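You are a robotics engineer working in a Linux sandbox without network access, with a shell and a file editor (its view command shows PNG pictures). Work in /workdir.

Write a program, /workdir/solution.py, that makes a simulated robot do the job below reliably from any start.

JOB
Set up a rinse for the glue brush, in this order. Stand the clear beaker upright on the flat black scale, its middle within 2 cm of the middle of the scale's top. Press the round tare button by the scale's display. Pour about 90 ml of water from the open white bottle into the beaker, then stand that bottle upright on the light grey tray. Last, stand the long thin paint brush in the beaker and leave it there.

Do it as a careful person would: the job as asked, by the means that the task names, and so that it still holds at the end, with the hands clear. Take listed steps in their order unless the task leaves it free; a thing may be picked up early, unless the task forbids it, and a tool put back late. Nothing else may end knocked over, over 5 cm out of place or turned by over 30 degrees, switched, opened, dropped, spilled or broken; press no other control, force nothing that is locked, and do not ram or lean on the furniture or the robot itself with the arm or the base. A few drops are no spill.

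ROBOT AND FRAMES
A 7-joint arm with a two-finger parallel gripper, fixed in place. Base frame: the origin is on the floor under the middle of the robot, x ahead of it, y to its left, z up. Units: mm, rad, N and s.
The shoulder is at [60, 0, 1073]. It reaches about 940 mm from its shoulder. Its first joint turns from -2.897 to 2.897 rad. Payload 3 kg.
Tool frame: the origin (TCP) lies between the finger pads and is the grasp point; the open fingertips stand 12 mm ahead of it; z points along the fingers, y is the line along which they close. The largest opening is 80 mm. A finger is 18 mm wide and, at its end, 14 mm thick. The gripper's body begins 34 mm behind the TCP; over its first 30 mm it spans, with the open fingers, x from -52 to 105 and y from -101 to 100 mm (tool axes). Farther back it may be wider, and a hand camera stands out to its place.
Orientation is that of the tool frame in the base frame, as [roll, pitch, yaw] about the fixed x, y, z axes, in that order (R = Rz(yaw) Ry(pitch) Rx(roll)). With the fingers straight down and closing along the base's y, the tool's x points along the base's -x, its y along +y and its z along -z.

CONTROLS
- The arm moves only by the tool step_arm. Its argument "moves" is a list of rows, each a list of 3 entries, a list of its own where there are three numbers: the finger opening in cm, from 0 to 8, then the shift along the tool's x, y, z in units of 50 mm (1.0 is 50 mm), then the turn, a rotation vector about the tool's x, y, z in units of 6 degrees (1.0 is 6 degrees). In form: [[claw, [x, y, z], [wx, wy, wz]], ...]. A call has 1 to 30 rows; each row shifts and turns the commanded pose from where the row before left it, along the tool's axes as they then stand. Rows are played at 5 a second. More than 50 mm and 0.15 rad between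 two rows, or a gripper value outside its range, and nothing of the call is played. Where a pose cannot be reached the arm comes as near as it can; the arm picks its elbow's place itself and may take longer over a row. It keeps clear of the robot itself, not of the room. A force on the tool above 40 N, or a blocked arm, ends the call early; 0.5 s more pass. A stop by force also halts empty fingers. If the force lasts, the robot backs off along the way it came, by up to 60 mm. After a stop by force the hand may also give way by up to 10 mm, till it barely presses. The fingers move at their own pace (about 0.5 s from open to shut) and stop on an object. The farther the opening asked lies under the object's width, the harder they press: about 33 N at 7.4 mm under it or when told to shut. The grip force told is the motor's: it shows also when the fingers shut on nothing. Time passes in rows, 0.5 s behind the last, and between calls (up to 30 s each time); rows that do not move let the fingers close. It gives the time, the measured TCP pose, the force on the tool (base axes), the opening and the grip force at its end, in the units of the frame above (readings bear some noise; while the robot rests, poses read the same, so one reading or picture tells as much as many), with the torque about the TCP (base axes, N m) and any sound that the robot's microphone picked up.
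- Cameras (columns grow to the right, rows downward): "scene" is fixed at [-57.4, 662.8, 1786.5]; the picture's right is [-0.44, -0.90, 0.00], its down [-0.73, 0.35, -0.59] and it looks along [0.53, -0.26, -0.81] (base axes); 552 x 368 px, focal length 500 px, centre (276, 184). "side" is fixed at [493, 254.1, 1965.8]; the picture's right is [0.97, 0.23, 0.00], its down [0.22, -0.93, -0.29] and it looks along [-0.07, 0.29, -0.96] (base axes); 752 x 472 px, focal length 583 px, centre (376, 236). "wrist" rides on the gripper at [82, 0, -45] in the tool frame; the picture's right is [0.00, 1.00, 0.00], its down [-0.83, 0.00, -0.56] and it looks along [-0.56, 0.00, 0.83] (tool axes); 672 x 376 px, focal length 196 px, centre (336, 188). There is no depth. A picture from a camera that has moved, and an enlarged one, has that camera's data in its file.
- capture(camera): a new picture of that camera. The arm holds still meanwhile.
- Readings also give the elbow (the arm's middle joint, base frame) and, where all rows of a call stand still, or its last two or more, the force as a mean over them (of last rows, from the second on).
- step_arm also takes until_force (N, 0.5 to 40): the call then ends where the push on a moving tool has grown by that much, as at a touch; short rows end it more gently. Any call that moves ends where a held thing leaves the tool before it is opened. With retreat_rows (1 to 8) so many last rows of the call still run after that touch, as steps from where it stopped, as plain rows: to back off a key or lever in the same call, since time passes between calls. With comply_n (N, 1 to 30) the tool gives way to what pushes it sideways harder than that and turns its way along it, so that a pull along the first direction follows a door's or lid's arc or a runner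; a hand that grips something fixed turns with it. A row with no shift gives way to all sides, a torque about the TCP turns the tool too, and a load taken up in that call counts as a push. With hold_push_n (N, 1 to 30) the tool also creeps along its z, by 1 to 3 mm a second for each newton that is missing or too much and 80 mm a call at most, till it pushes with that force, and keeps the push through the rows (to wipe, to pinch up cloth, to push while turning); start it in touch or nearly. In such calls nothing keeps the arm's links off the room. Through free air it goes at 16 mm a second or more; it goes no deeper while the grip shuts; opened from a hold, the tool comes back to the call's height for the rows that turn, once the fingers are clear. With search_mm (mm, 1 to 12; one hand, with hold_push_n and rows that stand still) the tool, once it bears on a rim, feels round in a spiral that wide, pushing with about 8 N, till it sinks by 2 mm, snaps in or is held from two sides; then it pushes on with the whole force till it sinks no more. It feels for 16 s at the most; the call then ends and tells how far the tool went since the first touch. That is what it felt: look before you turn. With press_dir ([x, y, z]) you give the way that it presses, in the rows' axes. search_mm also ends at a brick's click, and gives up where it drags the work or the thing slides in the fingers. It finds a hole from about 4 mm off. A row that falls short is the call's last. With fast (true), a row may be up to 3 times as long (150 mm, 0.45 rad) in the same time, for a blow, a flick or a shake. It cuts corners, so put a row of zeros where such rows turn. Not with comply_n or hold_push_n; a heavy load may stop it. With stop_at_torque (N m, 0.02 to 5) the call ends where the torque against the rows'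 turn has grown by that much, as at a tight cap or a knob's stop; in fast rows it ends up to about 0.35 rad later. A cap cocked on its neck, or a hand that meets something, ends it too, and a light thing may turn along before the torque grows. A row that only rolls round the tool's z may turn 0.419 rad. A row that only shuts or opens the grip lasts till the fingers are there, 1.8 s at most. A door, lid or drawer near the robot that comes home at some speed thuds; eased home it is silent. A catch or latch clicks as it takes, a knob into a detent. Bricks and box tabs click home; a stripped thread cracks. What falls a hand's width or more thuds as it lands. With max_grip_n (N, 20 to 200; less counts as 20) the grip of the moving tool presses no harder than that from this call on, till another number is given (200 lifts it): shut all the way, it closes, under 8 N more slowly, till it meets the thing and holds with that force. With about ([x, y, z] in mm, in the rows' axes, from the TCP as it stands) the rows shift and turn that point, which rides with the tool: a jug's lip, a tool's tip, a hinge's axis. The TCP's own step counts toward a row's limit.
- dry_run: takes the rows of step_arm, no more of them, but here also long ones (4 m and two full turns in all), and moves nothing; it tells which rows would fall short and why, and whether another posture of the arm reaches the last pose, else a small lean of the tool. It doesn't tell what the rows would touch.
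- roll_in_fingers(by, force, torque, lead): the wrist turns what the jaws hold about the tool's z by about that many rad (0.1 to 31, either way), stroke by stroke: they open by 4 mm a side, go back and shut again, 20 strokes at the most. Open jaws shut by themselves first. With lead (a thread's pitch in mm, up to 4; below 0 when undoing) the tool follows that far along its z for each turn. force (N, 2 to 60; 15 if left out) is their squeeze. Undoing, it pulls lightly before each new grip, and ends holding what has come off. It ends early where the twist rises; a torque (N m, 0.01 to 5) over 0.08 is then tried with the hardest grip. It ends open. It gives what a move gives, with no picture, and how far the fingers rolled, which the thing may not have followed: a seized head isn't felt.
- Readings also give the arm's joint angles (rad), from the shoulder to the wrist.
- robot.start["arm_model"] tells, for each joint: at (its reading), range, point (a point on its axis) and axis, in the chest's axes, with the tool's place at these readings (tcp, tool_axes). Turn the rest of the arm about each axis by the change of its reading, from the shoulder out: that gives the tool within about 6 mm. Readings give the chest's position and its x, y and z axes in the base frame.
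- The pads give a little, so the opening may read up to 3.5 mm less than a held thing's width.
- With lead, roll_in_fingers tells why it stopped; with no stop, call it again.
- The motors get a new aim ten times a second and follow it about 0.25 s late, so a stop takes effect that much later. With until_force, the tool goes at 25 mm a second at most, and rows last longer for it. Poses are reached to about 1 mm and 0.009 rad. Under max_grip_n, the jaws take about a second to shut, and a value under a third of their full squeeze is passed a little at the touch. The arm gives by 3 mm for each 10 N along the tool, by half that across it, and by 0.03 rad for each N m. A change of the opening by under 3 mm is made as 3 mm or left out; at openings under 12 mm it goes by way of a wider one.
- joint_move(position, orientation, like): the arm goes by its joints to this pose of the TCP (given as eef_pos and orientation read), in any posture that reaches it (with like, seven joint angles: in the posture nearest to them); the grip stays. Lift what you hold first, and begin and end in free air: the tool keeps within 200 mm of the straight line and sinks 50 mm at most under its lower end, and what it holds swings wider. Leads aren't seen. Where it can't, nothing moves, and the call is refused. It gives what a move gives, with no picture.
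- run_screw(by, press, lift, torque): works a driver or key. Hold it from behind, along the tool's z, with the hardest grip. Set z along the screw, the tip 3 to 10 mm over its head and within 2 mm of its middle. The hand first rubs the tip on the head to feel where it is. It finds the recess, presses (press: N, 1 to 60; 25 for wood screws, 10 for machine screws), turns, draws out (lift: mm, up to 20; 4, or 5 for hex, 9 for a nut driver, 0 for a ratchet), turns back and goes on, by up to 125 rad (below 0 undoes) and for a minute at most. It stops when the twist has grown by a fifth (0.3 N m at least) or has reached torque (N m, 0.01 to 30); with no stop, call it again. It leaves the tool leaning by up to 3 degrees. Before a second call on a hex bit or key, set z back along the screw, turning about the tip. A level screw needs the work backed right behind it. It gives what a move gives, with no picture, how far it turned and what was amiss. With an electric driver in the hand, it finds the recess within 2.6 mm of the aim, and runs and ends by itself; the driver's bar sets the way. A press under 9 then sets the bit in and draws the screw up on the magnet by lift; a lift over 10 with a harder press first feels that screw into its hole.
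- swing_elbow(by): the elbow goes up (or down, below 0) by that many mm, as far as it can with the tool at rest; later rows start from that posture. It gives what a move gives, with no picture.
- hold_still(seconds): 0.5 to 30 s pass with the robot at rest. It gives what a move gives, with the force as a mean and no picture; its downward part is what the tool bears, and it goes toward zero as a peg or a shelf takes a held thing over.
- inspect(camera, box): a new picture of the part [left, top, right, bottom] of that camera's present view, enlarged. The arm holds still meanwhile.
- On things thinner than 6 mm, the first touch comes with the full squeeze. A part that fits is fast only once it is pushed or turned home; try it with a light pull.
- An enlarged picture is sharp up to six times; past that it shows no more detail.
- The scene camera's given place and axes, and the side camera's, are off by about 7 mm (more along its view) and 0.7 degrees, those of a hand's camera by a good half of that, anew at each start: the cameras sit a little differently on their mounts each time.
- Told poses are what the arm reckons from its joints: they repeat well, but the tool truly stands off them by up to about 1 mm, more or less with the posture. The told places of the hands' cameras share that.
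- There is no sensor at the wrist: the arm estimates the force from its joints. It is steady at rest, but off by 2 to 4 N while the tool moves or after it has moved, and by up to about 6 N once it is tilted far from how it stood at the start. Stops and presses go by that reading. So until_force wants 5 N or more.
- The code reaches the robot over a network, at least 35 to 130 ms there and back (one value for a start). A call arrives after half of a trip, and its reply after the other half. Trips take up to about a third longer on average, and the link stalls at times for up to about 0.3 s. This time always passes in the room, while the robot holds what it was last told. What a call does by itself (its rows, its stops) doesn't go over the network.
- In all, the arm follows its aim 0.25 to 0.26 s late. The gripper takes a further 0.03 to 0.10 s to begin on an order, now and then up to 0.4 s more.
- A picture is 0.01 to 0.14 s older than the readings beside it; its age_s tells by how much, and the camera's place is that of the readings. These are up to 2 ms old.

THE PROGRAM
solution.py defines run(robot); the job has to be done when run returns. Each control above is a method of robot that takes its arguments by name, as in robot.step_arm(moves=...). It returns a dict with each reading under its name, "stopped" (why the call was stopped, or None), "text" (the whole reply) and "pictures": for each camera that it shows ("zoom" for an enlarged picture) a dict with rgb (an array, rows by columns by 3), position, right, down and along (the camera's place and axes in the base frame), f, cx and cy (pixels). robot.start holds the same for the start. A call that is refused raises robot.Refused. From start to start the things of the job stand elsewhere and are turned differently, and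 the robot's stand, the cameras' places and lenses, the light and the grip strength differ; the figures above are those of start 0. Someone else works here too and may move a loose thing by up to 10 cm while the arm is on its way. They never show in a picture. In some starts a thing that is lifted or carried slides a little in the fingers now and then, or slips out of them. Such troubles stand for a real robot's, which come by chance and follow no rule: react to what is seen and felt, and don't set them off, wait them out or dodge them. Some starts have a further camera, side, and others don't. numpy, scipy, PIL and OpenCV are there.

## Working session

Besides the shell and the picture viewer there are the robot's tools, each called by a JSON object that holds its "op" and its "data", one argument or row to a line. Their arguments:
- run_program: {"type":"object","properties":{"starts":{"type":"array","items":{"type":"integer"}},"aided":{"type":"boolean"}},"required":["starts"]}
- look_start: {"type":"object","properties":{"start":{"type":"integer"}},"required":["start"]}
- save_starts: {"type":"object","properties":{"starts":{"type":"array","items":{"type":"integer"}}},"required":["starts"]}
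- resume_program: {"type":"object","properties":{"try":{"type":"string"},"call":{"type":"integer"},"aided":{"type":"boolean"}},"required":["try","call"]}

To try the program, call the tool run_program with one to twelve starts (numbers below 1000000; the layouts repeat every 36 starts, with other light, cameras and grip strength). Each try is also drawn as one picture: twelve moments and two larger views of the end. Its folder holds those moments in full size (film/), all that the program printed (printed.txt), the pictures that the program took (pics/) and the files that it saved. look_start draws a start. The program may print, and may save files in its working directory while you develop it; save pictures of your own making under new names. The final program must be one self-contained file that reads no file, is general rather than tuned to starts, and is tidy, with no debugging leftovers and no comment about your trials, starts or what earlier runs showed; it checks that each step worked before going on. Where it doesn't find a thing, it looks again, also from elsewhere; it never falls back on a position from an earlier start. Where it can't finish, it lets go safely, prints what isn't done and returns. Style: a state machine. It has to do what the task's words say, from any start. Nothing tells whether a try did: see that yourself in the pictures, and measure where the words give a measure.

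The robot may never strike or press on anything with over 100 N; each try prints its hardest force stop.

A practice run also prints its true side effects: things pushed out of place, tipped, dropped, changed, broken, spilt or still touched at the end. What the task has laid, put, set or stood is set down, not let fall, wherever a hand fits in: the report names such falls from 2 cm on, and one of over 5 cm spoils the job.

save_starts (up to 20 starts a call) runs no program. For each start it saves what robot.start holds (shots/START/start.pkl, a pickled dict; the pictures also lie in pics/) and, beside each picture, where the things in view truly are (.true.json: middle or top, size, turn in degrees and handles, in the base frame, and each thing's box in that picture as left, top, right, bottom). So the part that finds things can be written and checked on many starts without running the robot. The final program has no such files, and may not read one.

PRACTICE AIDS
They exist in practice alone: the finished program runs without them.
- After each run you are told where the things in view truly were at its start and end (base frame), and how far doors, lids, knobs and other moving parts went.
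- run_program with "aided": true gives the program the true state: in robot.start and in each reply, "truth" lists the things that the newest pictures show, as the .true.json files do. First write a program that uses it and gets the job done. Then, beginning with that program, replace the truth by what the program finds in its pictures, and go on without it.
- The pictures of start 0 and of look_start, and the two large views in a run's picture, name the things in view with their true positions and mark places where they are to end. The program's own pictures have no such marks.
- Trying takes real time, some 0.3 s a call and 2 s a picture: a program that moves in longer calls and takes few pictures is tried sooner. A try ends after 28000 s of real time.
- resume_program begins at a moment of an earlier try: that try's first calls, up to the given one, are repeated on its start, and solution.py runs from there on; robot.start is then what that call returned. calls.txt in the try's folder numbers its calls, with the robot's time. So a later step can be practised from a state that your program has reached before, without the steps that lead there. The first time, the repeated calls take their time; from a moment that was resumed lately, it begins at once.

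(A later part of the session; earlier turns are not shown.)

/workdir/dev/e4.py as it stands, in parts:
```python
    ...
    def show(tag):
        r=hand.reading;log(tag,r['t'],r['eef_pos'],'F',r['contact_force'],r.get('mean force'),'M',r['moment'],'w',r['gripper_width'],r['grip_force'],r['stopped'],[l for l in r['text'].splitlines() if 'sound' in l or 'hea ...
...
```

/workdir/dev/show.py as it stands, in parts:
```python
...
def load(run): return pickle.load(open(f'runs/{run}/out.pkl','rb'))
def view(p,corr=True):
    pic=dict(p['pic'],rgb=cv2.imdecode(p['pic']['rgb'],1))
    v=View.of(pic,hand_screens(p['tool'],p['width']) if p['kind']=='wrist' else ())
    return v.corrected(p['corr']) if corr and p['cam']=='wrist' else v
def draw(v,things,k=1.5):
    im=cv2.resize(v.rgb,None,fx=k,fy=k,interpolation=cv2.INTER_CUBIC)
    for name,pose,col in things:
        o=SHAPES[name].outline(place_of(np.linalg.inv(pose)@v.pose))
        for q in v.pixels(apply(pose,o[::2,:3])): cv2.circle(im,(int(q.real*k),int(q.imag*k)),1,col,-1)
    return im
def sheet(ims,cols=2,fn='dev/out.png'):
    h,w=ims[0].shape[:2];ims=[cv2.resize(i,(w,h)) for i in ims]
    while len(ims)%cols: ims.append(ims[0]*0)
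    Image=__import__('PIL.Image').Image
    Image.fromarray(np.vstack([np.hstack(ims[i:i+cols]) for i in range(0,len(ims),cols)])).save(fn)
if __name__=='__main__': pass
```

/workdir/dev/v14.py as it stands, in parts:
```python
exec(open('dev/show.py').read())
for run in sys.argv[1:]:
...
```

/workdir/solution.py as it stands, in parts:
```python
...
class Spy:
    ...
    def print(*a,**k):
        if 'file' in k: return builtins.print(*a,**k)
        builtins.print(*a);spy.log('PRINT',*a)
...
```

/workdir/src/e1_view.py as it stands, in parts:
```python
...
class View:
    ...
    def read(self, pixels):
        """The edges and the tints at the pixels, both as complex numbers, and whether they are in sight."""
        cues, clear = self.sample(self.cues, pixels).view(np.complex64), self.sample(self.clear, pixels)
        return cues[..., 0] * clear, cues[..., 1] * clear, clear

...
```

```bash
cd /workdir; grep -v grams runs/016_start21/log.txt | cut -c1-230 | awk '/watch/ && !/Moved/ {n++; if(n%1==0) print; next} {print}' | head -170
```

```text
[0 0s] STATE survey cpu 0
[9 10s]   find /0.49 bench
[9 10s]   find /0.60 scale
[18 32s]   find /0.49 bench
[18 32s]   find /0.65 scale
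[18 32s]   find /0.42 tray
[18 32s]   find /0.46 bottle
[18 32s]   find /0.35 beaker
[18 32s]   find /0.31 brush
[18 32s]   errs beaker [-0.5  1. ] scale [0.3 0.2] -0.1 bottle [0.5 1.7] tray [-0.5 -0. ] -0.3 brush [0.  1.7] -0.1 corr [ 0.7  1.7 -4.1]
[18 32s] STATE take_beaker cpu 39
[21 65s]   watch  scale 0.66 tray 0.35 bottle 0.47 beaker 0.28/0.28 brush 0.25 | beaker [-0.5  1. ]
[23 67s]   watch  scale 0.59 beaker 0.33 | beaker [-0.5  1. ]
[25 70s]   watch  scale 0.54 beaker 0.31/0.31 | beaker [-0.5  1. ]
[27 73s]   watch  beaker 0.21/0.21 | beaker [-0.5  1. ]
[29 75s] STATE place_beaker cpu 44
[31 76s]   watch  scale 0.40/0.40 brush 0.19/0.19 | scale [0.3 0.2] -0.1
[33 79s]   watch  scale 0.44/0.44 | scale [0.3 0.2] -0.1
[35 81s]   watch  scale 0.41/0.41 | scale [0.3 0.2] -0.1
[37 83s]   watch  scale 0.49 | scale [0.3 0.2] -0.1
[39 85s]   watch  scale 0.59 | scale [0.3 0.2] -0.1
[41 86s]   watch  scale 0.58 | scale [0.3 0.2] -0.1
[44 90s] STOP step_arm stopped in row 13: the force on the tool changed by as much as was asked; the commanded pose now lies on the r [508.8, 436.4, 972.5] [1.1, 0.0, 2.8] 56.8
[47 94s]   watch  scale 0.65 tray 0.43 bottle 0.46 beaker 0.43 | beaker [-1.7  1.2]
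[47 94s] STATE tare cpu 49
[51 99s]   watch  scale 0.70 tray 0.44 bottle 0.43 brush 0.13/0.14 beaker 0.50 | scale [0.3 0.2] -0.1
[53 102s]   watch  scale 0.57 tray 0.46 bottle 0.51 brush 0.01/0.08 beaker 0.45 | scale [0.3 0.2] -0.1
[55 108s] STOP step_arm stopped in row 12: the force on the tool changed by as much as was asked; the commanded pose now lies on the r [468.5, 341.4, 931.6] [1.0, 0.2, 4.8] 0.0
[55 108s] heard: click
[58 110s] STATE take_bottle cpu 52
[59 112s] PRINT take_bottle: the arm can't swing there (it found no way there; nothing moved)
[59 112s] STATE recover cpu 57
[68 126s]   locate  bench 0.46 True
[68 126s]   locate  scale 0.73 True
[68 126s]   locate  tray 0.42 True
[68 126s]   locate  bottle 0.49 True
[68 126s]   locate  beaker 0.54 True
[68 126s]   locate  brush 0.21/0.21 True
[68 126s]   errs beaker [-1.7  1.2] scale [0.3 0.2] -0.1 bottle [0.5 1.7] tray [-0.5 -0. ] -0.3 brush [0.  1.7] -0.1 corr [ 0.7  1.7 -4.1]
[68 126s] STATE take_bottle cpu 59
[71 136s]   watch  tray 0.47 bottle 0.57 brush 0.32 | bottle [0.5 1.7]
[73 137s]   watch  tray 0.54 bottle 0.43 brush 0.23/0.23 | bottle [0.5 1.7]
[75 141s]   watch  tray 0.55 bottle 0.22/0.22 brush 0.24 | bottle [0.5 1.7]
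[77 144s]   watch  tray 0.51 bottle 0.30/0.30 brush 0.29 | bottle [0.5 1.7]
[79 147s] STATE pour cpu 66
[80 148s] STOP step_arm stopped in row 3: the held thing left the tool; the commanded pose is now the measured one [285.7, 370.7, 1027.8] [2.6, 1.8, 15.8] 39.4
[80 148s] PRINT pour: the arm stopped short (stopped in row 3: the held thing left the tool; the commanded pose is now the measured one)
[80 148s] STATE recover cpu 66
[81 150s] TRUE SLIDE bottle [-2.4  0.1  1. ] total [-2.4  0.1  1. ] tilt 1 z 974.0 w 36.7
[81 150s] STOP step_arm stopped in row 2: the force on the tool changed by as much as was asked; the commanded pose now lies on the ro [285.3, 370.6, 1030.4] [1.8, 2.9, 9.6] 36.7
[93 166s]   locate  bench 0.48 True
[93 166s]   locate  scale 0.65 True
[93 166s]   locate  tray 0.49 True
[93 166s]   find /0.50 bottle
[93 166s]   locate  beaker 0.47 True
[93 166s]   locate  brush 0.33 True
[93 166s]   errs beaker [-1.7  1.2] scale [0.3 0.2] -0.1 bottle [-1.1  0.3] tray [-0.5 -0. ] -0.3 brush [0.  1.7] -0.1 corr [ 0.7  1.7 -4.1]
[93 166s] STATE take_bottle cpu 67
[96 174s]   watch  tray 0.46 brush 0.30 bottle 0.54 | bottle [-1.1  0.3]
[98 176s]   watch  tray 0.55 brush 0.15/0.17 bottle 0.47 | bottle [-1.1  0.3]
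[100 180s]   watch  tray 0.55 brush 0.15/0.16 bottle 0.34 | bottle [-1.1  0.3]
[102 184s]   watch  tray 0.52 brush 0.28 bottle 0.27/0.08 | bottle [-1.1  0.3]
[104 186s] STATE pour cpu 74
[106 188s]   watch  tray 0.47 brush 0.28 | scale [0.3 0.2] -0.1
[108 189s]   watch  tray 0.49 brush 0.31 | scale [0.3 0.2] -0.1
[110 190s]   watch  tray 0.49 brush 0.32 | scale [0.3 0.2] -0.1
[112 192s]   watch  tray 0.49 brush 0.34 | scale [0.3 0.2] -0.1
[114 194s]   watch  tray 0.46 brush 0.36 | scale [0.3 0.2] -0.1
[116 195s]   watch  brush 0.36 | scale [0.3 0.2] -0.1
[118 196s]   watch  brush 0.35 | scale [0.3 0.2] -0.1
[120 198s]   watch  | scale [0.3 0.2] -0.1
[122 200s]   watch  beaker 0.37 | scale [0.3 0.2] -0.1
[124 201s]   watch  beaker 0.36 | scale [0.3 0.2] -0.1
[126 202s]   watch  beaker 0.35 | scale [0.3 0.2] -0.1
[128 204s]   watch  beaker 0.40 | scale [0.3 0.2] -0.1
[130 205s]   watch  beaker 0.43 | scale [0.3 0.2] -0.1
[132 207s]   watch  beaker 0.44 | scale [0.3 0.2] -0.1
[134 209s]   watch  scale 0.68 beaker 0.45 | scale [0.3 0.2] -0.1
[135 211s] TRUE SLIDE bottle [1.4 0.  1.9] total [1.4 0.  1.9] tilt 50 z 1012.0 w 57.8
[136 211s]   watch  scale 0.65 beaker 0.39 | scale [0.3 0.2] -0.1
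[207 254s] PRINT poured 91.6 g
[207 254s] STATE place_bottle cpu 83
[209 256s]   watch  scale 0.64 beaker 0.39 | tray [-0.5 -0. ] -0.3
[211 258s]   watch  scale 0.67 beaker 0.44 | tray [-0.5 -0. ] -0.3
[213 259s]   watch  scale 0.66 beaker 0.42 | tray [-0.5 -0. ] -0.3
[215 261s]   watch  scale 0.63 beaker 0.39 | tray [-0.5 -0. ] -0.3
[217 263s]   watch  scale 0.58 beaker 0.40 | tray [-0.5 -0. ] -0.3
[219 264s]   watch  scale 0.58 beaker 0.39 | tray [-0.5 -0. ] -0.3
[222 269s] STOP step_arm stopped in row 14: the force on the tool changed by as much as was asked; the commanded pose now lies on the r [205.0, 549.0, 992.0] [-1.8, -3.0, 2.0] 57.6
[225 272s]   watch  scale 0.58 tray 0.32 brush 0.29 beaker 0.37 bottle 0.33 | bottle [ 0.5 -1. ]
[225 272s] STATE take_brush cpu 87
[229 282s]   watch  tray 0.32/0.32 brush 0.31 bottle 0.44 | brush [0.  1.7] -0.1
[231 284s]   watch  tray 0.25/0.25 brush 0.23/0.23 | brush [0.  1.7] -0.1
[233 291s]   watch  tray 0.21/0.21 brush 0.20/0.20 | brush [0.  1.7] -0.1
[235 297s]   watch  | brush [0.  1.7] -0.1
[237 298s] STATE place_brush cpu 98
[239 300s]   watch  tray 0.23/0.23 | beaker [-1.7  1.2]
[241 301s]   watch  tray 0.20/0.20 | beaker [-1.7  1.2]
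[242 303s] TRUE SLIDE brush [-88.4  -1.1 106.1] total [-88.4  -1.1 106.1] tilt 5 z 906.0 w 0.0
[242 303s] STOP step_arm stopped in row 3: the held thing left the tool; the commanded pose is now the measured one [80.7, 521.8, 1049.7] [-0.4, 1.0, -0.7] 0.0
[242 303s] PRINT place_brush: the arm stopped short (stopped in row 3: the held thing left the tool; the commanded pose is now the measured one)
[242 303s] STATE recover cpu 100
[243 304s] TRUE SLIDE brush [-14.   -0.5  27.5] total [-102.4   -1.7  133.5] tilt 0 z 905.0 w 0.0
[255 318s]   locate  bench 0.49 True
[255 318s]   locate  scale 0.58 True
[255 318s]   locate  tray 0.35 True
[255 318s]   locate  bottle 0.44 True
[255 318s]   locate  beaker 0.37 True
[255 318s]   find /0.34 brush
[255 318s]   errs beaker [-1.7  1.2] scale [0.3 0.2] -0.1 bottle [ 0.5 -1. ] tray [-0.5 -0. ] -0.3 brush [0.3 0.4] 0.4 corr [ 0.7  1.7 -4.1]
[255 318s] STATE take_brush cpu 110
[258 337s]   watch  tray 0.32/0.32 bottle 0.44 brush 0.30 | brush [0.3 0.4] 0.4
[260 340s]   watch  tray 0.26/0.26 brush 0.30 | brush [0.3 0.4] 0.4
[262 343s]   watch  tray 0.23/0.23 brush 0.31 | brush [0.3 0.4] 0.4
[264 347s]   watch  tray 0.23/0.23 | brush [0.3 0.4] 0.4
[266 349s] STATE place_brush cpu 118
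[268 351s]   watch  tray 0.19/0.20 | beaker [-1.7  1.2]
[270 353s]   watch  tray 0.23/0.23 | beaker [-1.7  1.2]
[272 355s]   watch  tray 0.28/0.28 bottle 0.41 | beaker [-1.7  1.2]
[274 357s]   watch  tray 0.29/0.29 bottle 0.39 | beaker [-1.7  1.2]
[276 359s]   watch  tray 0.31/0.31 bottle 0.48 | beaker [-1.7  1.2]
[278 361s]   watch  tray 0.23/0.23 bottle 0.49 | beaker [-1.7  1.2]
[280 363s]   watch  tray 0.32 | beaker [-1.7  1.2]
[282 364s]   watch  | beaker [-1.7  1.2]
[284 366s]   watch  scale 0.42/0.42 beaker 0.30/0.31 | beaker [-1.7  1.2]
[286 368s]   watch  scale 0.61 beaker 0.37 | beaker [-1.7  1.2]
[288 369s]   watch  scale 0.67 beaker 0.40 | beaker [-1.7  1.2]
[290 371s]   watch  scale 0.70 beaker 0.07/0.26 | beaker [-67.   92.2]
[290 371s] PRINT place_brush: the beaker isn't where it was
[290 371s] STATE recover cpu 126
[309 386s] STOP step_arm stopped in row 13: the force on the tool changed by as much as was asked; the commanded pose now lies on the r [309.8, 342.3, 915.1] [-0.2, -0.1, 2.3] 6.5
[321 401s]   locate  bench 0.50 True
[321 401s]   locate  scale 0.70 True
[321 401s]   locate  tray 0.32 True
[321 401s]   locate  bottle 0.41 True
[321 401s]   locate  beaker 0.10/0.47 True
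[321 401s]   locate  brush 0.35 True
[321 401s]   errs beaker [-2.2  1.2] scale [0.3 0.2] -0.1 bottle [ 0.5 -1. ] tray [-0.5 -0. ] -0.3 brush [0.1 1.9] 0.8 corr [ 0.7  1.7 -4.1]
[321 401s] STATE take_brush cpu 128
[324 412s]   watch  scale 0.66 beaker 0.49 brush 0.29 | brush [0.1 1.9] 0.8
[326 414s]   watch  brush 0.30 | brush [0.1 1.9] 0.8
[328 417s]   watch  brush 0.32 | brush [0.1 1.9] 0.8
[330 420s]   watch  | brush [0.1 1.9] 0.8
[332 421s] STATE place_brush cpu 133
[334 422s]   watch  | beaker [-2.2  1.2]
[336 424s]   watch  scale 0.61 | beaker [-2.2  1.2]
[338 425s]   watch  scale 0.57 beaker 0.35 | beaker [-2.2  1.2]
[340 427s]   watch  scale 0.55 beaker 0.31/0.31 | beaker [-2.2  1.2]
[342 428s]   watch  scale 0.53 beaker 0.32 | beaker [-2.2  1.2]
[344 430s]   watch  scale 0.69 beaker 0.29/0.29 | beaker [-3.5  7. ]
[346 432s]   watch  scale 0.69 beaker 0.25/0.25 | beaker [0.3 2. ]
[366 451s] STATE check cpu 137
[376 463s]   locate  bench 0.46 True
[376 463s]   locate  scale 0.71 True
[376 463s]   locate  tray 0.29/0.29 True
[376 463s]   locate  beaker 0.49 True
[376 463s]   locate  bottle 0.32 True
[376 463s]   locate  brush 0.22/0.22 True
[376 463s] PRINT all done
[376 463s]   errs beaker [-0.7  2. ] scale [0.3 0.2] -0.1 bottle [ 0.5 -1. ] tray [ 2.  -0.5] -2.4 brush [-1.7  1.8] 0.1 corr [ 0.7  1.7 -4.1]
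[376 463s] END cpu 149
```

```bash
cd /workdir; tail -52 runs/016_start32/log.txt | head -14 | cut -c1-200; sed -n 50,62p runs/016_start32/calls.txt | cut -c1-250; for r in 1 4; do grep -A200 'STATE take_brush' runs/016_start$r/log.txt | cut -c1-200; done
```

```text
[39 79s]   watch  scale 0.58 | scale [0.4 0.8] -0.0
[41 80s]   watch  scale 0.57 | scale [0.4 0.8] -0.0
[43 82s]   watch  scale 0.59 | scale [0.4 0.8] -0.0
[45 83s]   watch  scale 0.59 | scale [0.4 0.8] -0.0
[47 85s]   watch  scale 0.61 | scale [0.4 0.8] -0.0
[50 89s] STOP step_arm stopped in row 12: the force on the tool changed by as much as was asked; the commanded pose now lies on the r [768.1, 306.6, 971.4] [-1.6, -1.1, 1.5] 58.0
[53 92s]   watch  scale 0.72 beaker 0.46 | beaker [-2.6  0.8]
[53 92s] STATE tare cpu 42
[54 94s] PRINT tare: the arm stopped short (None)
[54 94s] STATE recover cpu 42
[55 95s] PRINT recover: the arm stopped short (None)
[55 95s] STATE recover cpu 42
[56 96s] PRINT recover: the arm stopped short (None)
[56 96s] STATE recover cpu 42
50 89.2 s step_arm
51 90.3 s step_arm
52 92.5 s step_arm
53 92.5 s capture
54 93.6 s step_arm
55 94.7 s step_arm
56 95.5 s step_arm
57 96.4 s step_arm
58 97.3 s step_arm
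59 98.2 s step_arm
60 99.0 s step_arm
61 100.1 s step_arm
62 101.0 s step_arm
[187 214s] STATE take_brush cpu 70
[191 229s]   watch  brush 0.34 | brush [ 0.  -0.3] -0.3
[193 231s]   watch  brush 0.33 | brush [ 0.  -0.3] -0.3
[195 234s]   watch  brush 0.36 | brush [ 0.  -0.3] -0.3
[197 238s]   watch  brush 0.29 | brush [ 0.  -0.3] -0.3
[199 239s] STATE place_brush cpu 76
[201 241s]   watch  | beaker [-0.5  0.4]
[203 242s]   watch  | beaker [-0.5  0.4]
[205 244s]   watch  | beaker [-0.5  0.4]
[207 245s]   watch  | beaker [-0.5  0.4]
[209 247s]   watch  | beaker [-0.5  0.4]
[211 248s]   watch  | beaker [-0.5  0.4]
[213 250s]   watch  | beaker [-0.5  0.4]
[215 251s]   watch  | beaker [-0.5  0.4]
[217 252s]   watch  tray 0.19/0.20 bottle 0.34 | beaker [-0.5  0.4]
[219 254s]   watch  tray 0.25/0.25 bottle 0.42 | beaker [-0.5  0.4]
[221 256s]   watch  tray 0.24/0.24 bottle 0.40 | beaker [-0.5  0.4]
[223 258s]   watch  tray 0.26/0.26 bottle 0.30/0.30 | beaker [-0.5  0.4]
[225 260s]   watch  tray 0.22/0.22 bottle 0.36 | beaker [-0.5  0.4]
[227 262s]   watch  tray 0.29/0.29 | beaker [-0.5  0.4]
[229 264s]   watch  | beaker [-0.5  0.4]
[231 266s]   watch  | beaker [-0.5  0.4]
[233 267s]   watch  | beaker [-0.5  0.4]
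[235 269s]   watch  beaker 0.25/0.35 | beaker [-49.7  46.2]
[235 269s] PRINT place_brush: the beaker isn't where it was
[235 269s] STATE recover cpu 84
[254 285s] STOP step_arm stopped in row 12: the force on the tool changed by as much as was asked; the commanded pose now lies on the r [492.0, 468.7, 914.8] [0.7, -1.2, -0.2] 6.4
[266 302s]   locate  bench 0.43/0.43 True
[266 302s]   locate  scale 0.70 True
[266 302s]   locate  tray 0.36 True
[266 302s]   locate  bottle 0.45 True
[266 302s]   locate  beaker 0.10/0.43 True
[266 302s]   locate  brush 0.38 True
[266 302s]   errs beaker [-1.5 -1.1] scale [ 0.5 -0.6] -0.0 bottle [0.5 0.2] tray [ 0.5 -0.8] 0.4 brush [ 1.5 -1.2] 0.5 corr [ 2.9 -1.6 -2.5]
[266 302s] STATE take_brush cpu 92
[269 316s]   watch  scale 0.70 tray 0.32 bottle 0.55 brush 0.36 | brush [ 1.5 -1.2] 0.5
[271 318s]   watch  brush 0.38 | brush [ 1.5 -1.2] 0.5
[273 322s]   watch  brush 0.33 | brush [-3.3  3.3] -0.5
[275 325s]   watch  brush 0.25 | brush [ 1.  -0.7] -0.1
[277 326s] STATE place_brush cpu 98
[279 328s]   watch  | beaker [-1.5 -1.1]
[281 329s]   watch  | beaker [-1.5 -1.1]
[283 330s]   watch  | beaker [-1.5 -1.1]
[285 332s]   watch  | beaker [-1.5 -1.1]
[287 333s]   watch  | beaker [-1.5 -1.1]
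[289 335s]   watch  scale 0.59 | beaker [-1.5 -1.1]
[291 336s]   watch  scale 0.58 beaker 0.34 | beaker [-1.5 -1.1]
[293 338s]   watch  scale 0.58 tray 0.28/0.28 beaker 0.35 | beaker [-1.5 -1.1]
[295 340s]   watch  scale 0.59 tray 0.31/0.31 beaker 0.32 | beaker [-1.5 -1.1]
[297 342s]   watch  scale 0.61 tray 0.30/0.30 beaker 0.29/0.29 | beaker [-1.5 -1.1]
[299 344s]   watch  scale 0.64 tray 0.36 beaker 0.30/0.30 | beaker [-1.5 -1.1]
[301 346s]   watch  scale 0.62 tray 0.37 beaker 0.50 | beaker [-1.5 -1.1]
[303 347s]   watch  scale 0.64 tray 0.34 beaker 0.23/0.29 | beaker [-1.5 -1.1]
[305 349s]   watch  scale 0.69 beaker 0.30/0.30 | beaker [-1.5 -1.1]
[325 368s] STATE check cpu 105
[335 381s]   locate  bench 0.41/0.41 True
[335 381s]   locate  scale 0.71 True
[335 381s]   locate  tray 0.32/0.32 True
[335 381s]   locate  beaker 0.44 True
[335 381s]   locate  bottle 0.41 True
[335 381s]   locate  brush 0.22/0.22 True
[335 381s] PRINT all done
[335 381s]   errs beaker [-1.5 -0.1] scale [ 0.5 -0.6] -0.0 bottle [0.5 0.2] tray [ 0.5 -0.8] 0.4 brush [-0.1  1. ] 0.8 corr [ 2.9 -1.6 -2.5]
[335 381s] END cpu 116
[198 223s] STATE take_brush cpu 68
[202 234s]   watch  tray 0.35 brush 0.38 bottle 0.54 | brush [ 0.1 -1.9] 1.7
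[204 236s]   watch  brush 0.38 | brush [1.1 0.4] 0.1
[206 239s]   watch  brush 0.37 | brush [1.1 0.4] 0.1
[208 242s]   watch  | brush [1.1 0.4] 0.1
[210 244s] STATE place_brush cpu 75
[212 245s]   watch  | beaker [-0.9  0.4]
[214 247s]   watch  tray 0.29/0.30 | beaker [-0.9  0.4]
[216 249s]   watch  tray 0.29/0.29 | beaker [-0.9  0.4]
[218 251s]   watch  tray 0.32/0.32 bottle 0.46 | beaker [-0.9  0.4]
[220 253s]   watch  tray 0.31/0.31 bottle 0.47 | beaker [-0.9  0.4]
[222 255s]   watch  tray 0.33 bottle 0.42 | beaker [-0.9  0.4]
[224 256s]   watch  tray 0.31/0.31 bottle 0.37 | beaker [-0.9  0.4]
[226 258s]   watch  tray 0.27/0.27 bottle 0.37 | beaker [-0.9  0.4]
[228 259s]   watch  tray 0.29/0.29 bottle 0.40 | beaker [-0.9  0.4]
[230 261s]   watch  tray 0.25/0.25 bottle 0.40 | beaker [-0.9  0.4]
[232 263s]   watch  tray 0.28/0.28 | beaker [-0.9  0.4]
[234 265s]   watch  | beaker [-0.9  0.4]
[236 267s]   FOLLOWED [-1.3  0.   0.5] 1.5deg err [-0.5 -0.   0.5] tilt 1.3/1
[236 267s]   watch  | beaker [-0.9  0.4]
[238 268s]   watch  | beaker [-0.9  0.4]
[240 270s]   watch  | beaker [-0.9  0.4]
[242 271s]   watch  | beaker [-0.9  0.4]
[244 273s]   FOLLOWED [0. 0. 0.] 0.0deg err [0.1 0.1 0.3] tilt 0.7/1
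[244 273s]   watch  scale 0.61 beaker 0.28/0.32 | beaker [-0.9  0.4]
[246 274s]   watch  scale 0.67 beaker 0.24/0.30 | beaker [-0.9  0.4]
[248 276s]   watch  scale 0.70 beaker 0.35 | beaker [6.1 2.6]
[250 278s]   watch  scale 0.72 beaker 0.06/0.30 | beaker [-0.7  1.9]
[250 278s] PRINT place_brush: the beaker isn't where it was
[250 278s] STATE recover cpu 85
[269 294s] STOP step_arm stopped in row 14: the force on the tool changed by as much as was asked; the commanded pose now lies on the r [478.9, 354.0, 916.1] [1.0, -0.6, 0.8] 6.1
[281 308s]   locate  bench 0.37/0.37 True
[281 308s]   locate  scale 0.73 True
[281 308s]   locate  tray 0.27/0.27 True
[281 308s]   locate  bottle 0.34 True
[281 308s]   locate  beaker 0.46 True
[281 308s]   locate  brush 0.39 True
[281 308s]   errs beaker [-0.7  1.9] scale [1.1 0.4] 0.1 bottle [-2.4 -1.1] tray [0.6 0.9] -0.3 brush [-2.   0.3] 0.3 corr [-0.9 -0.7 -8.3]
[281 308s] STATE take_brush cpu 93
[284 323s]   watch  scale 0.70 beaker 0.35 brush 0.34 | brush [-2.   0.3] 0.3
[286 325s]   watch  brush 0.35 | brush [-2.   0.3] 0.3
[288 329s]   watch  brush 0.34 | brush [-2.   0.3] 0.3
[290 332s]   watch  | brush [-2.   0.3] 0.3
[292 333s] STATE place_brush cpu 98
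[294 335s]   watch  | beaker [-0.7  1.9]
[296 336s]   watch  | beaker [-0.7  1.9]
[298 338s]   watch  | beaker [-0.7  1.9]
[300 339s]   watch  scale 0.51 beaker 0.34 | beaker [-0.7  1.9]
[302 340s]   watch  scale 0.67 beaker 0.27/0.31 | beaker [-0.7  1.9]
[304 342s]   watch  scale 0.71 beaker 0.43 | beaker [-0.7  1.9]
[306 344s]   watch  scale 0.71 beaker 0.32 | beaker [-0.7  1.9]
[326 364s] STATE check cpu 101
[336 376s]   locate  bench 0.37/0.37 True
[336 376s]   locate  scale 0.73 True
[336 376s]   locate  tray 0.26/0.26 True
[336 376s]   locate  beaker 0.44 True
[336 376s]   locate  bottle 0.40 True
[336 376s]   locate  brush 0.22/0.22 True
[336 376s] PRINT all done
[336 376s]   errs beaker [-0.7  1.9] scale [1.1 0.4] 0.1 bottle [ 1.6 -1.4] tray [0.6 0.9] -0.3 brush [-0.5  2.1] 3.3 corr [-0.9 -0.7 -8.3]
[336 376s] END cpu 119
```

```bash
cd /workdir; cat > dev/sh2.py <<'E'
"""sh2.py run:n ..."""
exec(open('dev/show.py').read().split("if __name__")[0])
ims=[];C={}
for a in sys.argv[1:]:
    r,n=a.split(':');P=C.setdefault(r,None) or load(r);C[r]=P;p=min(P,key=lambda q:abs(q['n']-int(n.rstrip('r'))));v=view(p)
    th=[(k,T,(0,255,0)) for k,T in p['places'].items() if k not in(p['held'],'bench')] if p['kind']=='wrist' else []
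    if p['held'] and p['kind']=='wrist': th.append((p['held'],p['tool']@p['grip'],(255,0,0)))
    im=draw(v,[] if n.endswith('r') else th,672/v.rgb.shape[1]);cv2.putText(im,f"{r}:{p['n']}",(5,20),0,.6,(255,255,0),2);ims.append(im)
sheet(ims,min(2,len(ims)))
E
python dev/sh2.py 016_start21:290 016_start21:290r 016_start1:235 016_start1:235r 016_start4:248 016_start4:250r
```

```text
(no output)
```

View /workdir/dev/out.png

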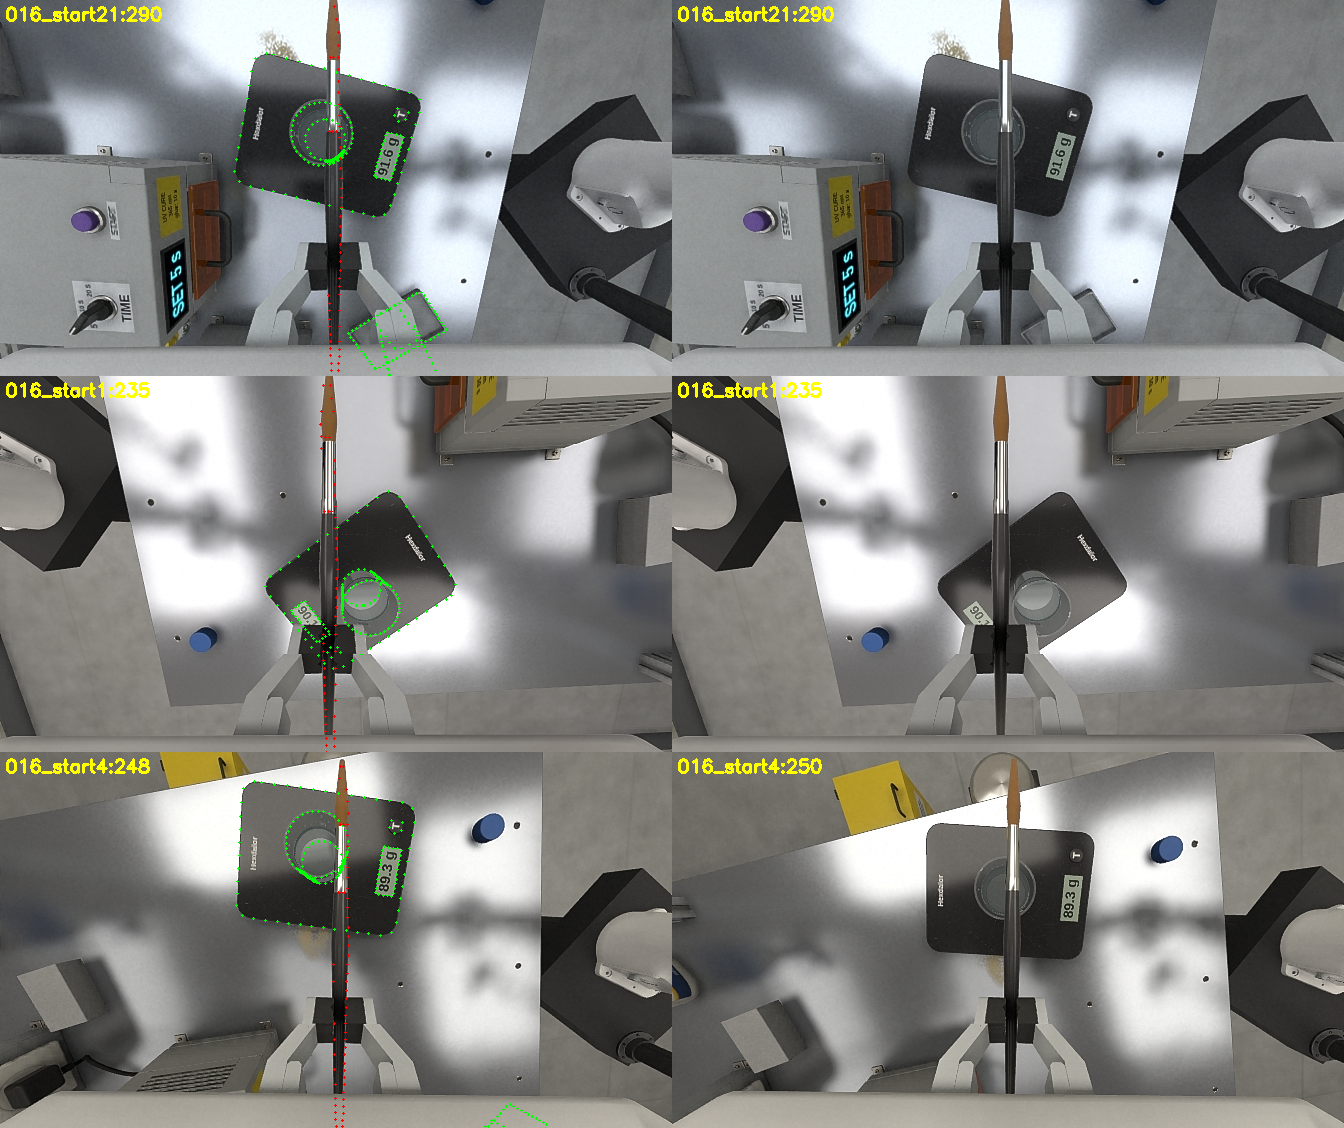

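```bash
cd /workdir; python - <<'E'
import pickle
for c in pickle.load(open('runs/016_start32/calls.pkl','rb'))[48:60]: print(c['n'],c['name'],c['eef_pos'],c['orientation'],c['contact_force'],c['stopped'])
E
cat > dev/tmp.py <<'E'
def run(robot):
    r=robot.start;print(r['text'])
    for rows in ([[7.6,[0,0,-0.4],[0,0,0]]],):
        print(robot.dry_run(moves=rows)['text'])
        print(robot.step_arm(moves=rows)['text'])
E
cp dev/tmp.py solution.py
```

```text
49 capture None None None None
50 step_arm [768.1, 306.6, 971.4] [3.133, -0.009, -2.786] [-1.6, -1.1, 1.5] stopped in row 12: the force on the tool changed by as much as was asked; the commanded pose now lies on the row's line, as far along as the tool got
51 step_arm [768.1, 306.5, 971.4] [3.133, -0.009, -2.786] [-1.3, -1.1, 0.6] None
52 step_arm [767.9, 304.7, 1080.2] [3.134, -0.014, -2.787] [-0.1, -0.7, 2.3] None
53 capture None None None None
54 step_arm [765.1, 303.4, 1088.9] [3.134, -0.014, -2.787] [-0.7, 0.0, 0.4] None
55 step_arm [762.2, 301.5, 1099.3] [3.133, -0.014, -2.789] [0.1, -0.5, 1.7] None
56 step_arm [761.8, 301.7, 1101.3] [3.133, -0.014, -2.789] [0.0, -2.8, 0.4] None
57 step_arm [761.0, 300.9, 1104.4] [3.135, -0.012, -2.791] [-1.0, -1.4, 1.6] None
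58 step_arm [760.2, 300.5, 1108.3] [3.131, -0.01, -2.789] [0.2, -0.3, 1.3] None
59 step_arm [759.3, 299.6, 1111.5] [3.133, -0.012, -2.789] [0.3, 0.4, 1.2] None
60 step_arm [758.7, 299.9, 1114.9] [3.133, -0.009, -2.789] [1.1, -0.2, 1.9] None
```

{"op": "resume_program", "data": {
  "try": "runs/016_start32",
  "call": 54
}}

```text
start 32: the program ran to its end; ended at 95 s after 2 calls; force stops 0; side effects: none; picture: runs/017_start32/film.png
truly, at the start (base frame, mm): beaker middle [520.0, 507.0, 938.0], turned -138.0 degrees; bench scale middle [770.0, 306.0, 909.0], turned -57.0 degrees; bench scale tare button middle [728.0, 213.0, 919.0], slid to -0.0 (shut 0.0, open 2.0); rinse water bottle middle [521.0, 134.0, 974.0], turned -124.0 degrees; parts tray middle [236.0, 593.0, 905.0], turned 24.0 degrees; small paint brush middle [354.0, 466.0, 905.0], turned -134.0 degrees; lid middle [587.0, 92.0, 908.0], turned -45.0 degrees
truly, at the end (base frame, mm): beaker middle [769.0, 307.0, 956.0], turned -148.0 degrees; bench scale middle [770.0, 306.0, 909.0], turned -57.0 degrees; bench scale tare button middle [728.0, 213.0, 919.0], slid to -0.0 (shut 0.0, open 2.0); rinse water bottle middle [521.0, 134.0, 974.0], turned -124.0 degrees; parts tray middle [236.0, 593.0, 905.0], turned 24.0 degrees; small paint brush middle [354.0, 466.0, 905.0], turned -134.0 degrees; purple start button middle [657.0, 573.0, 1015.0], slid to -0.0 (shut 0.0, open 3.0); lid middle [587.0, 92.0, 908.0], turned -45.0 degrees; curing drawer middle [619.0, 598.0, 927.0], slid to 0.0 (shut 0.0, open 115.0); cure time dial middle [594.0, 637.0, 1019.0], turned to 0.0 degrees (shut 0.0, open 110.0); cleanroom sponge middle [940.0, 630.0, 914.0]; top right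 drawer middle [491.0, 325.0, 748.0], slid to 0.0 (shut 0.0, open 360.0); curing box cord middle [820.0, 699.0, 909.0]
truly, parts that move: bench scale tare button slides from 0 (shut) to 2 (open) mm: -0 at the start, -0 to -0 on the way, -0 at the end; purple start button slides from 0 (shut) to 3 (open) mm: -0 at the start, -0 to -0 on the way, -0 at the end; cure time dial turns from 0 (shut) to 110 (open) degrees: 0 at the start, 0 to 0 on the way, 0 at the end; red emergency stop button slides from 0 (shut) to 6 (open) mm: 0 at the start, 0 to 0 on the way, 0 at the end; main switch turns from 0 (shut) to 90 (open) degrees: 90 at the start, 90 to 90 on the way, 90 at the end; curing drawer slides from 0 (shut) to 115 (open) mm: 0 at the start, 0 to 0 on the way, 0 at the end; conveyor switch turns from 0 (shut) to 70 (open) degrees: 0 at the start, 0 to 0 on the way, 0 at the end; blue reset button slides from 0 (shut) to 3 (open) mm: -0 at the start, -0 to -0 on the way, -0 at the end
t: 93.6
eef_pos: [765.2, 303.4, 1089.0]
orientation: [3.134, -0.014, -2.788]
contact_force: [-0.7, 0.0, 0.4]
moment: [-0.19, -0.08, 0.05]
gripper_width: 76.0
grip_force: 0.2
joint angles: [-2.513, -1.096, 2.22, 0.45, 0.81, 1.763, -0.086]
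elbow: [345.0, 125.1, 1173.2]
out of reach, approached as far as the arm can: row 1 (row 1: the arm is stretched; short by 11.0 mm and 0.0 rad)
joints allow a turn about the tool's z of: [2.094, -3.491]
chest position: [0.0, -0.0, 1073.1]
chest axes: [[1.0, 0.0, 0.0], [0.0, 1.0, 0.0], [0.0, 0.0, 1.0]]
would fall short: row 1 (row 1: the arm is stretched; short by 11.0 mm and 0.0 rad; no clear posture reaches the last pose from here; it does with the tool turned by [0.087, -0.244, 0.0] rad about the base axes)
t: 94.8
eef_pos: [762.9, 301.3, 1099.1]
orientation: [3.128, -0.012, -2.786]
contact_force: [-0.4, -1.0, 1.9]
moment: [-0.03, -0.13, 0.05]
gripper_width: 76.0
grip_force: 0.0
joint angles: [-2.52, -1.08, 2.234, 0.449, 0.799, 1.775, -0.087]
elbow: [344.0, 122.9, 1177.1]
out of reach, approached as far as the arm can: row 1 (row 1: the arm is stretched; short by 11.0 mm and 0.0 rad)
joints allow a turn about the tool's z of: [2.094, -3.491]
chest position: [0.0, -0.0, 1073.1]
chest axes: [[1.0, 0.0, 0.0], [0.0, 1.0, 0.0], [0.0, 0.0, 1.0]]
```

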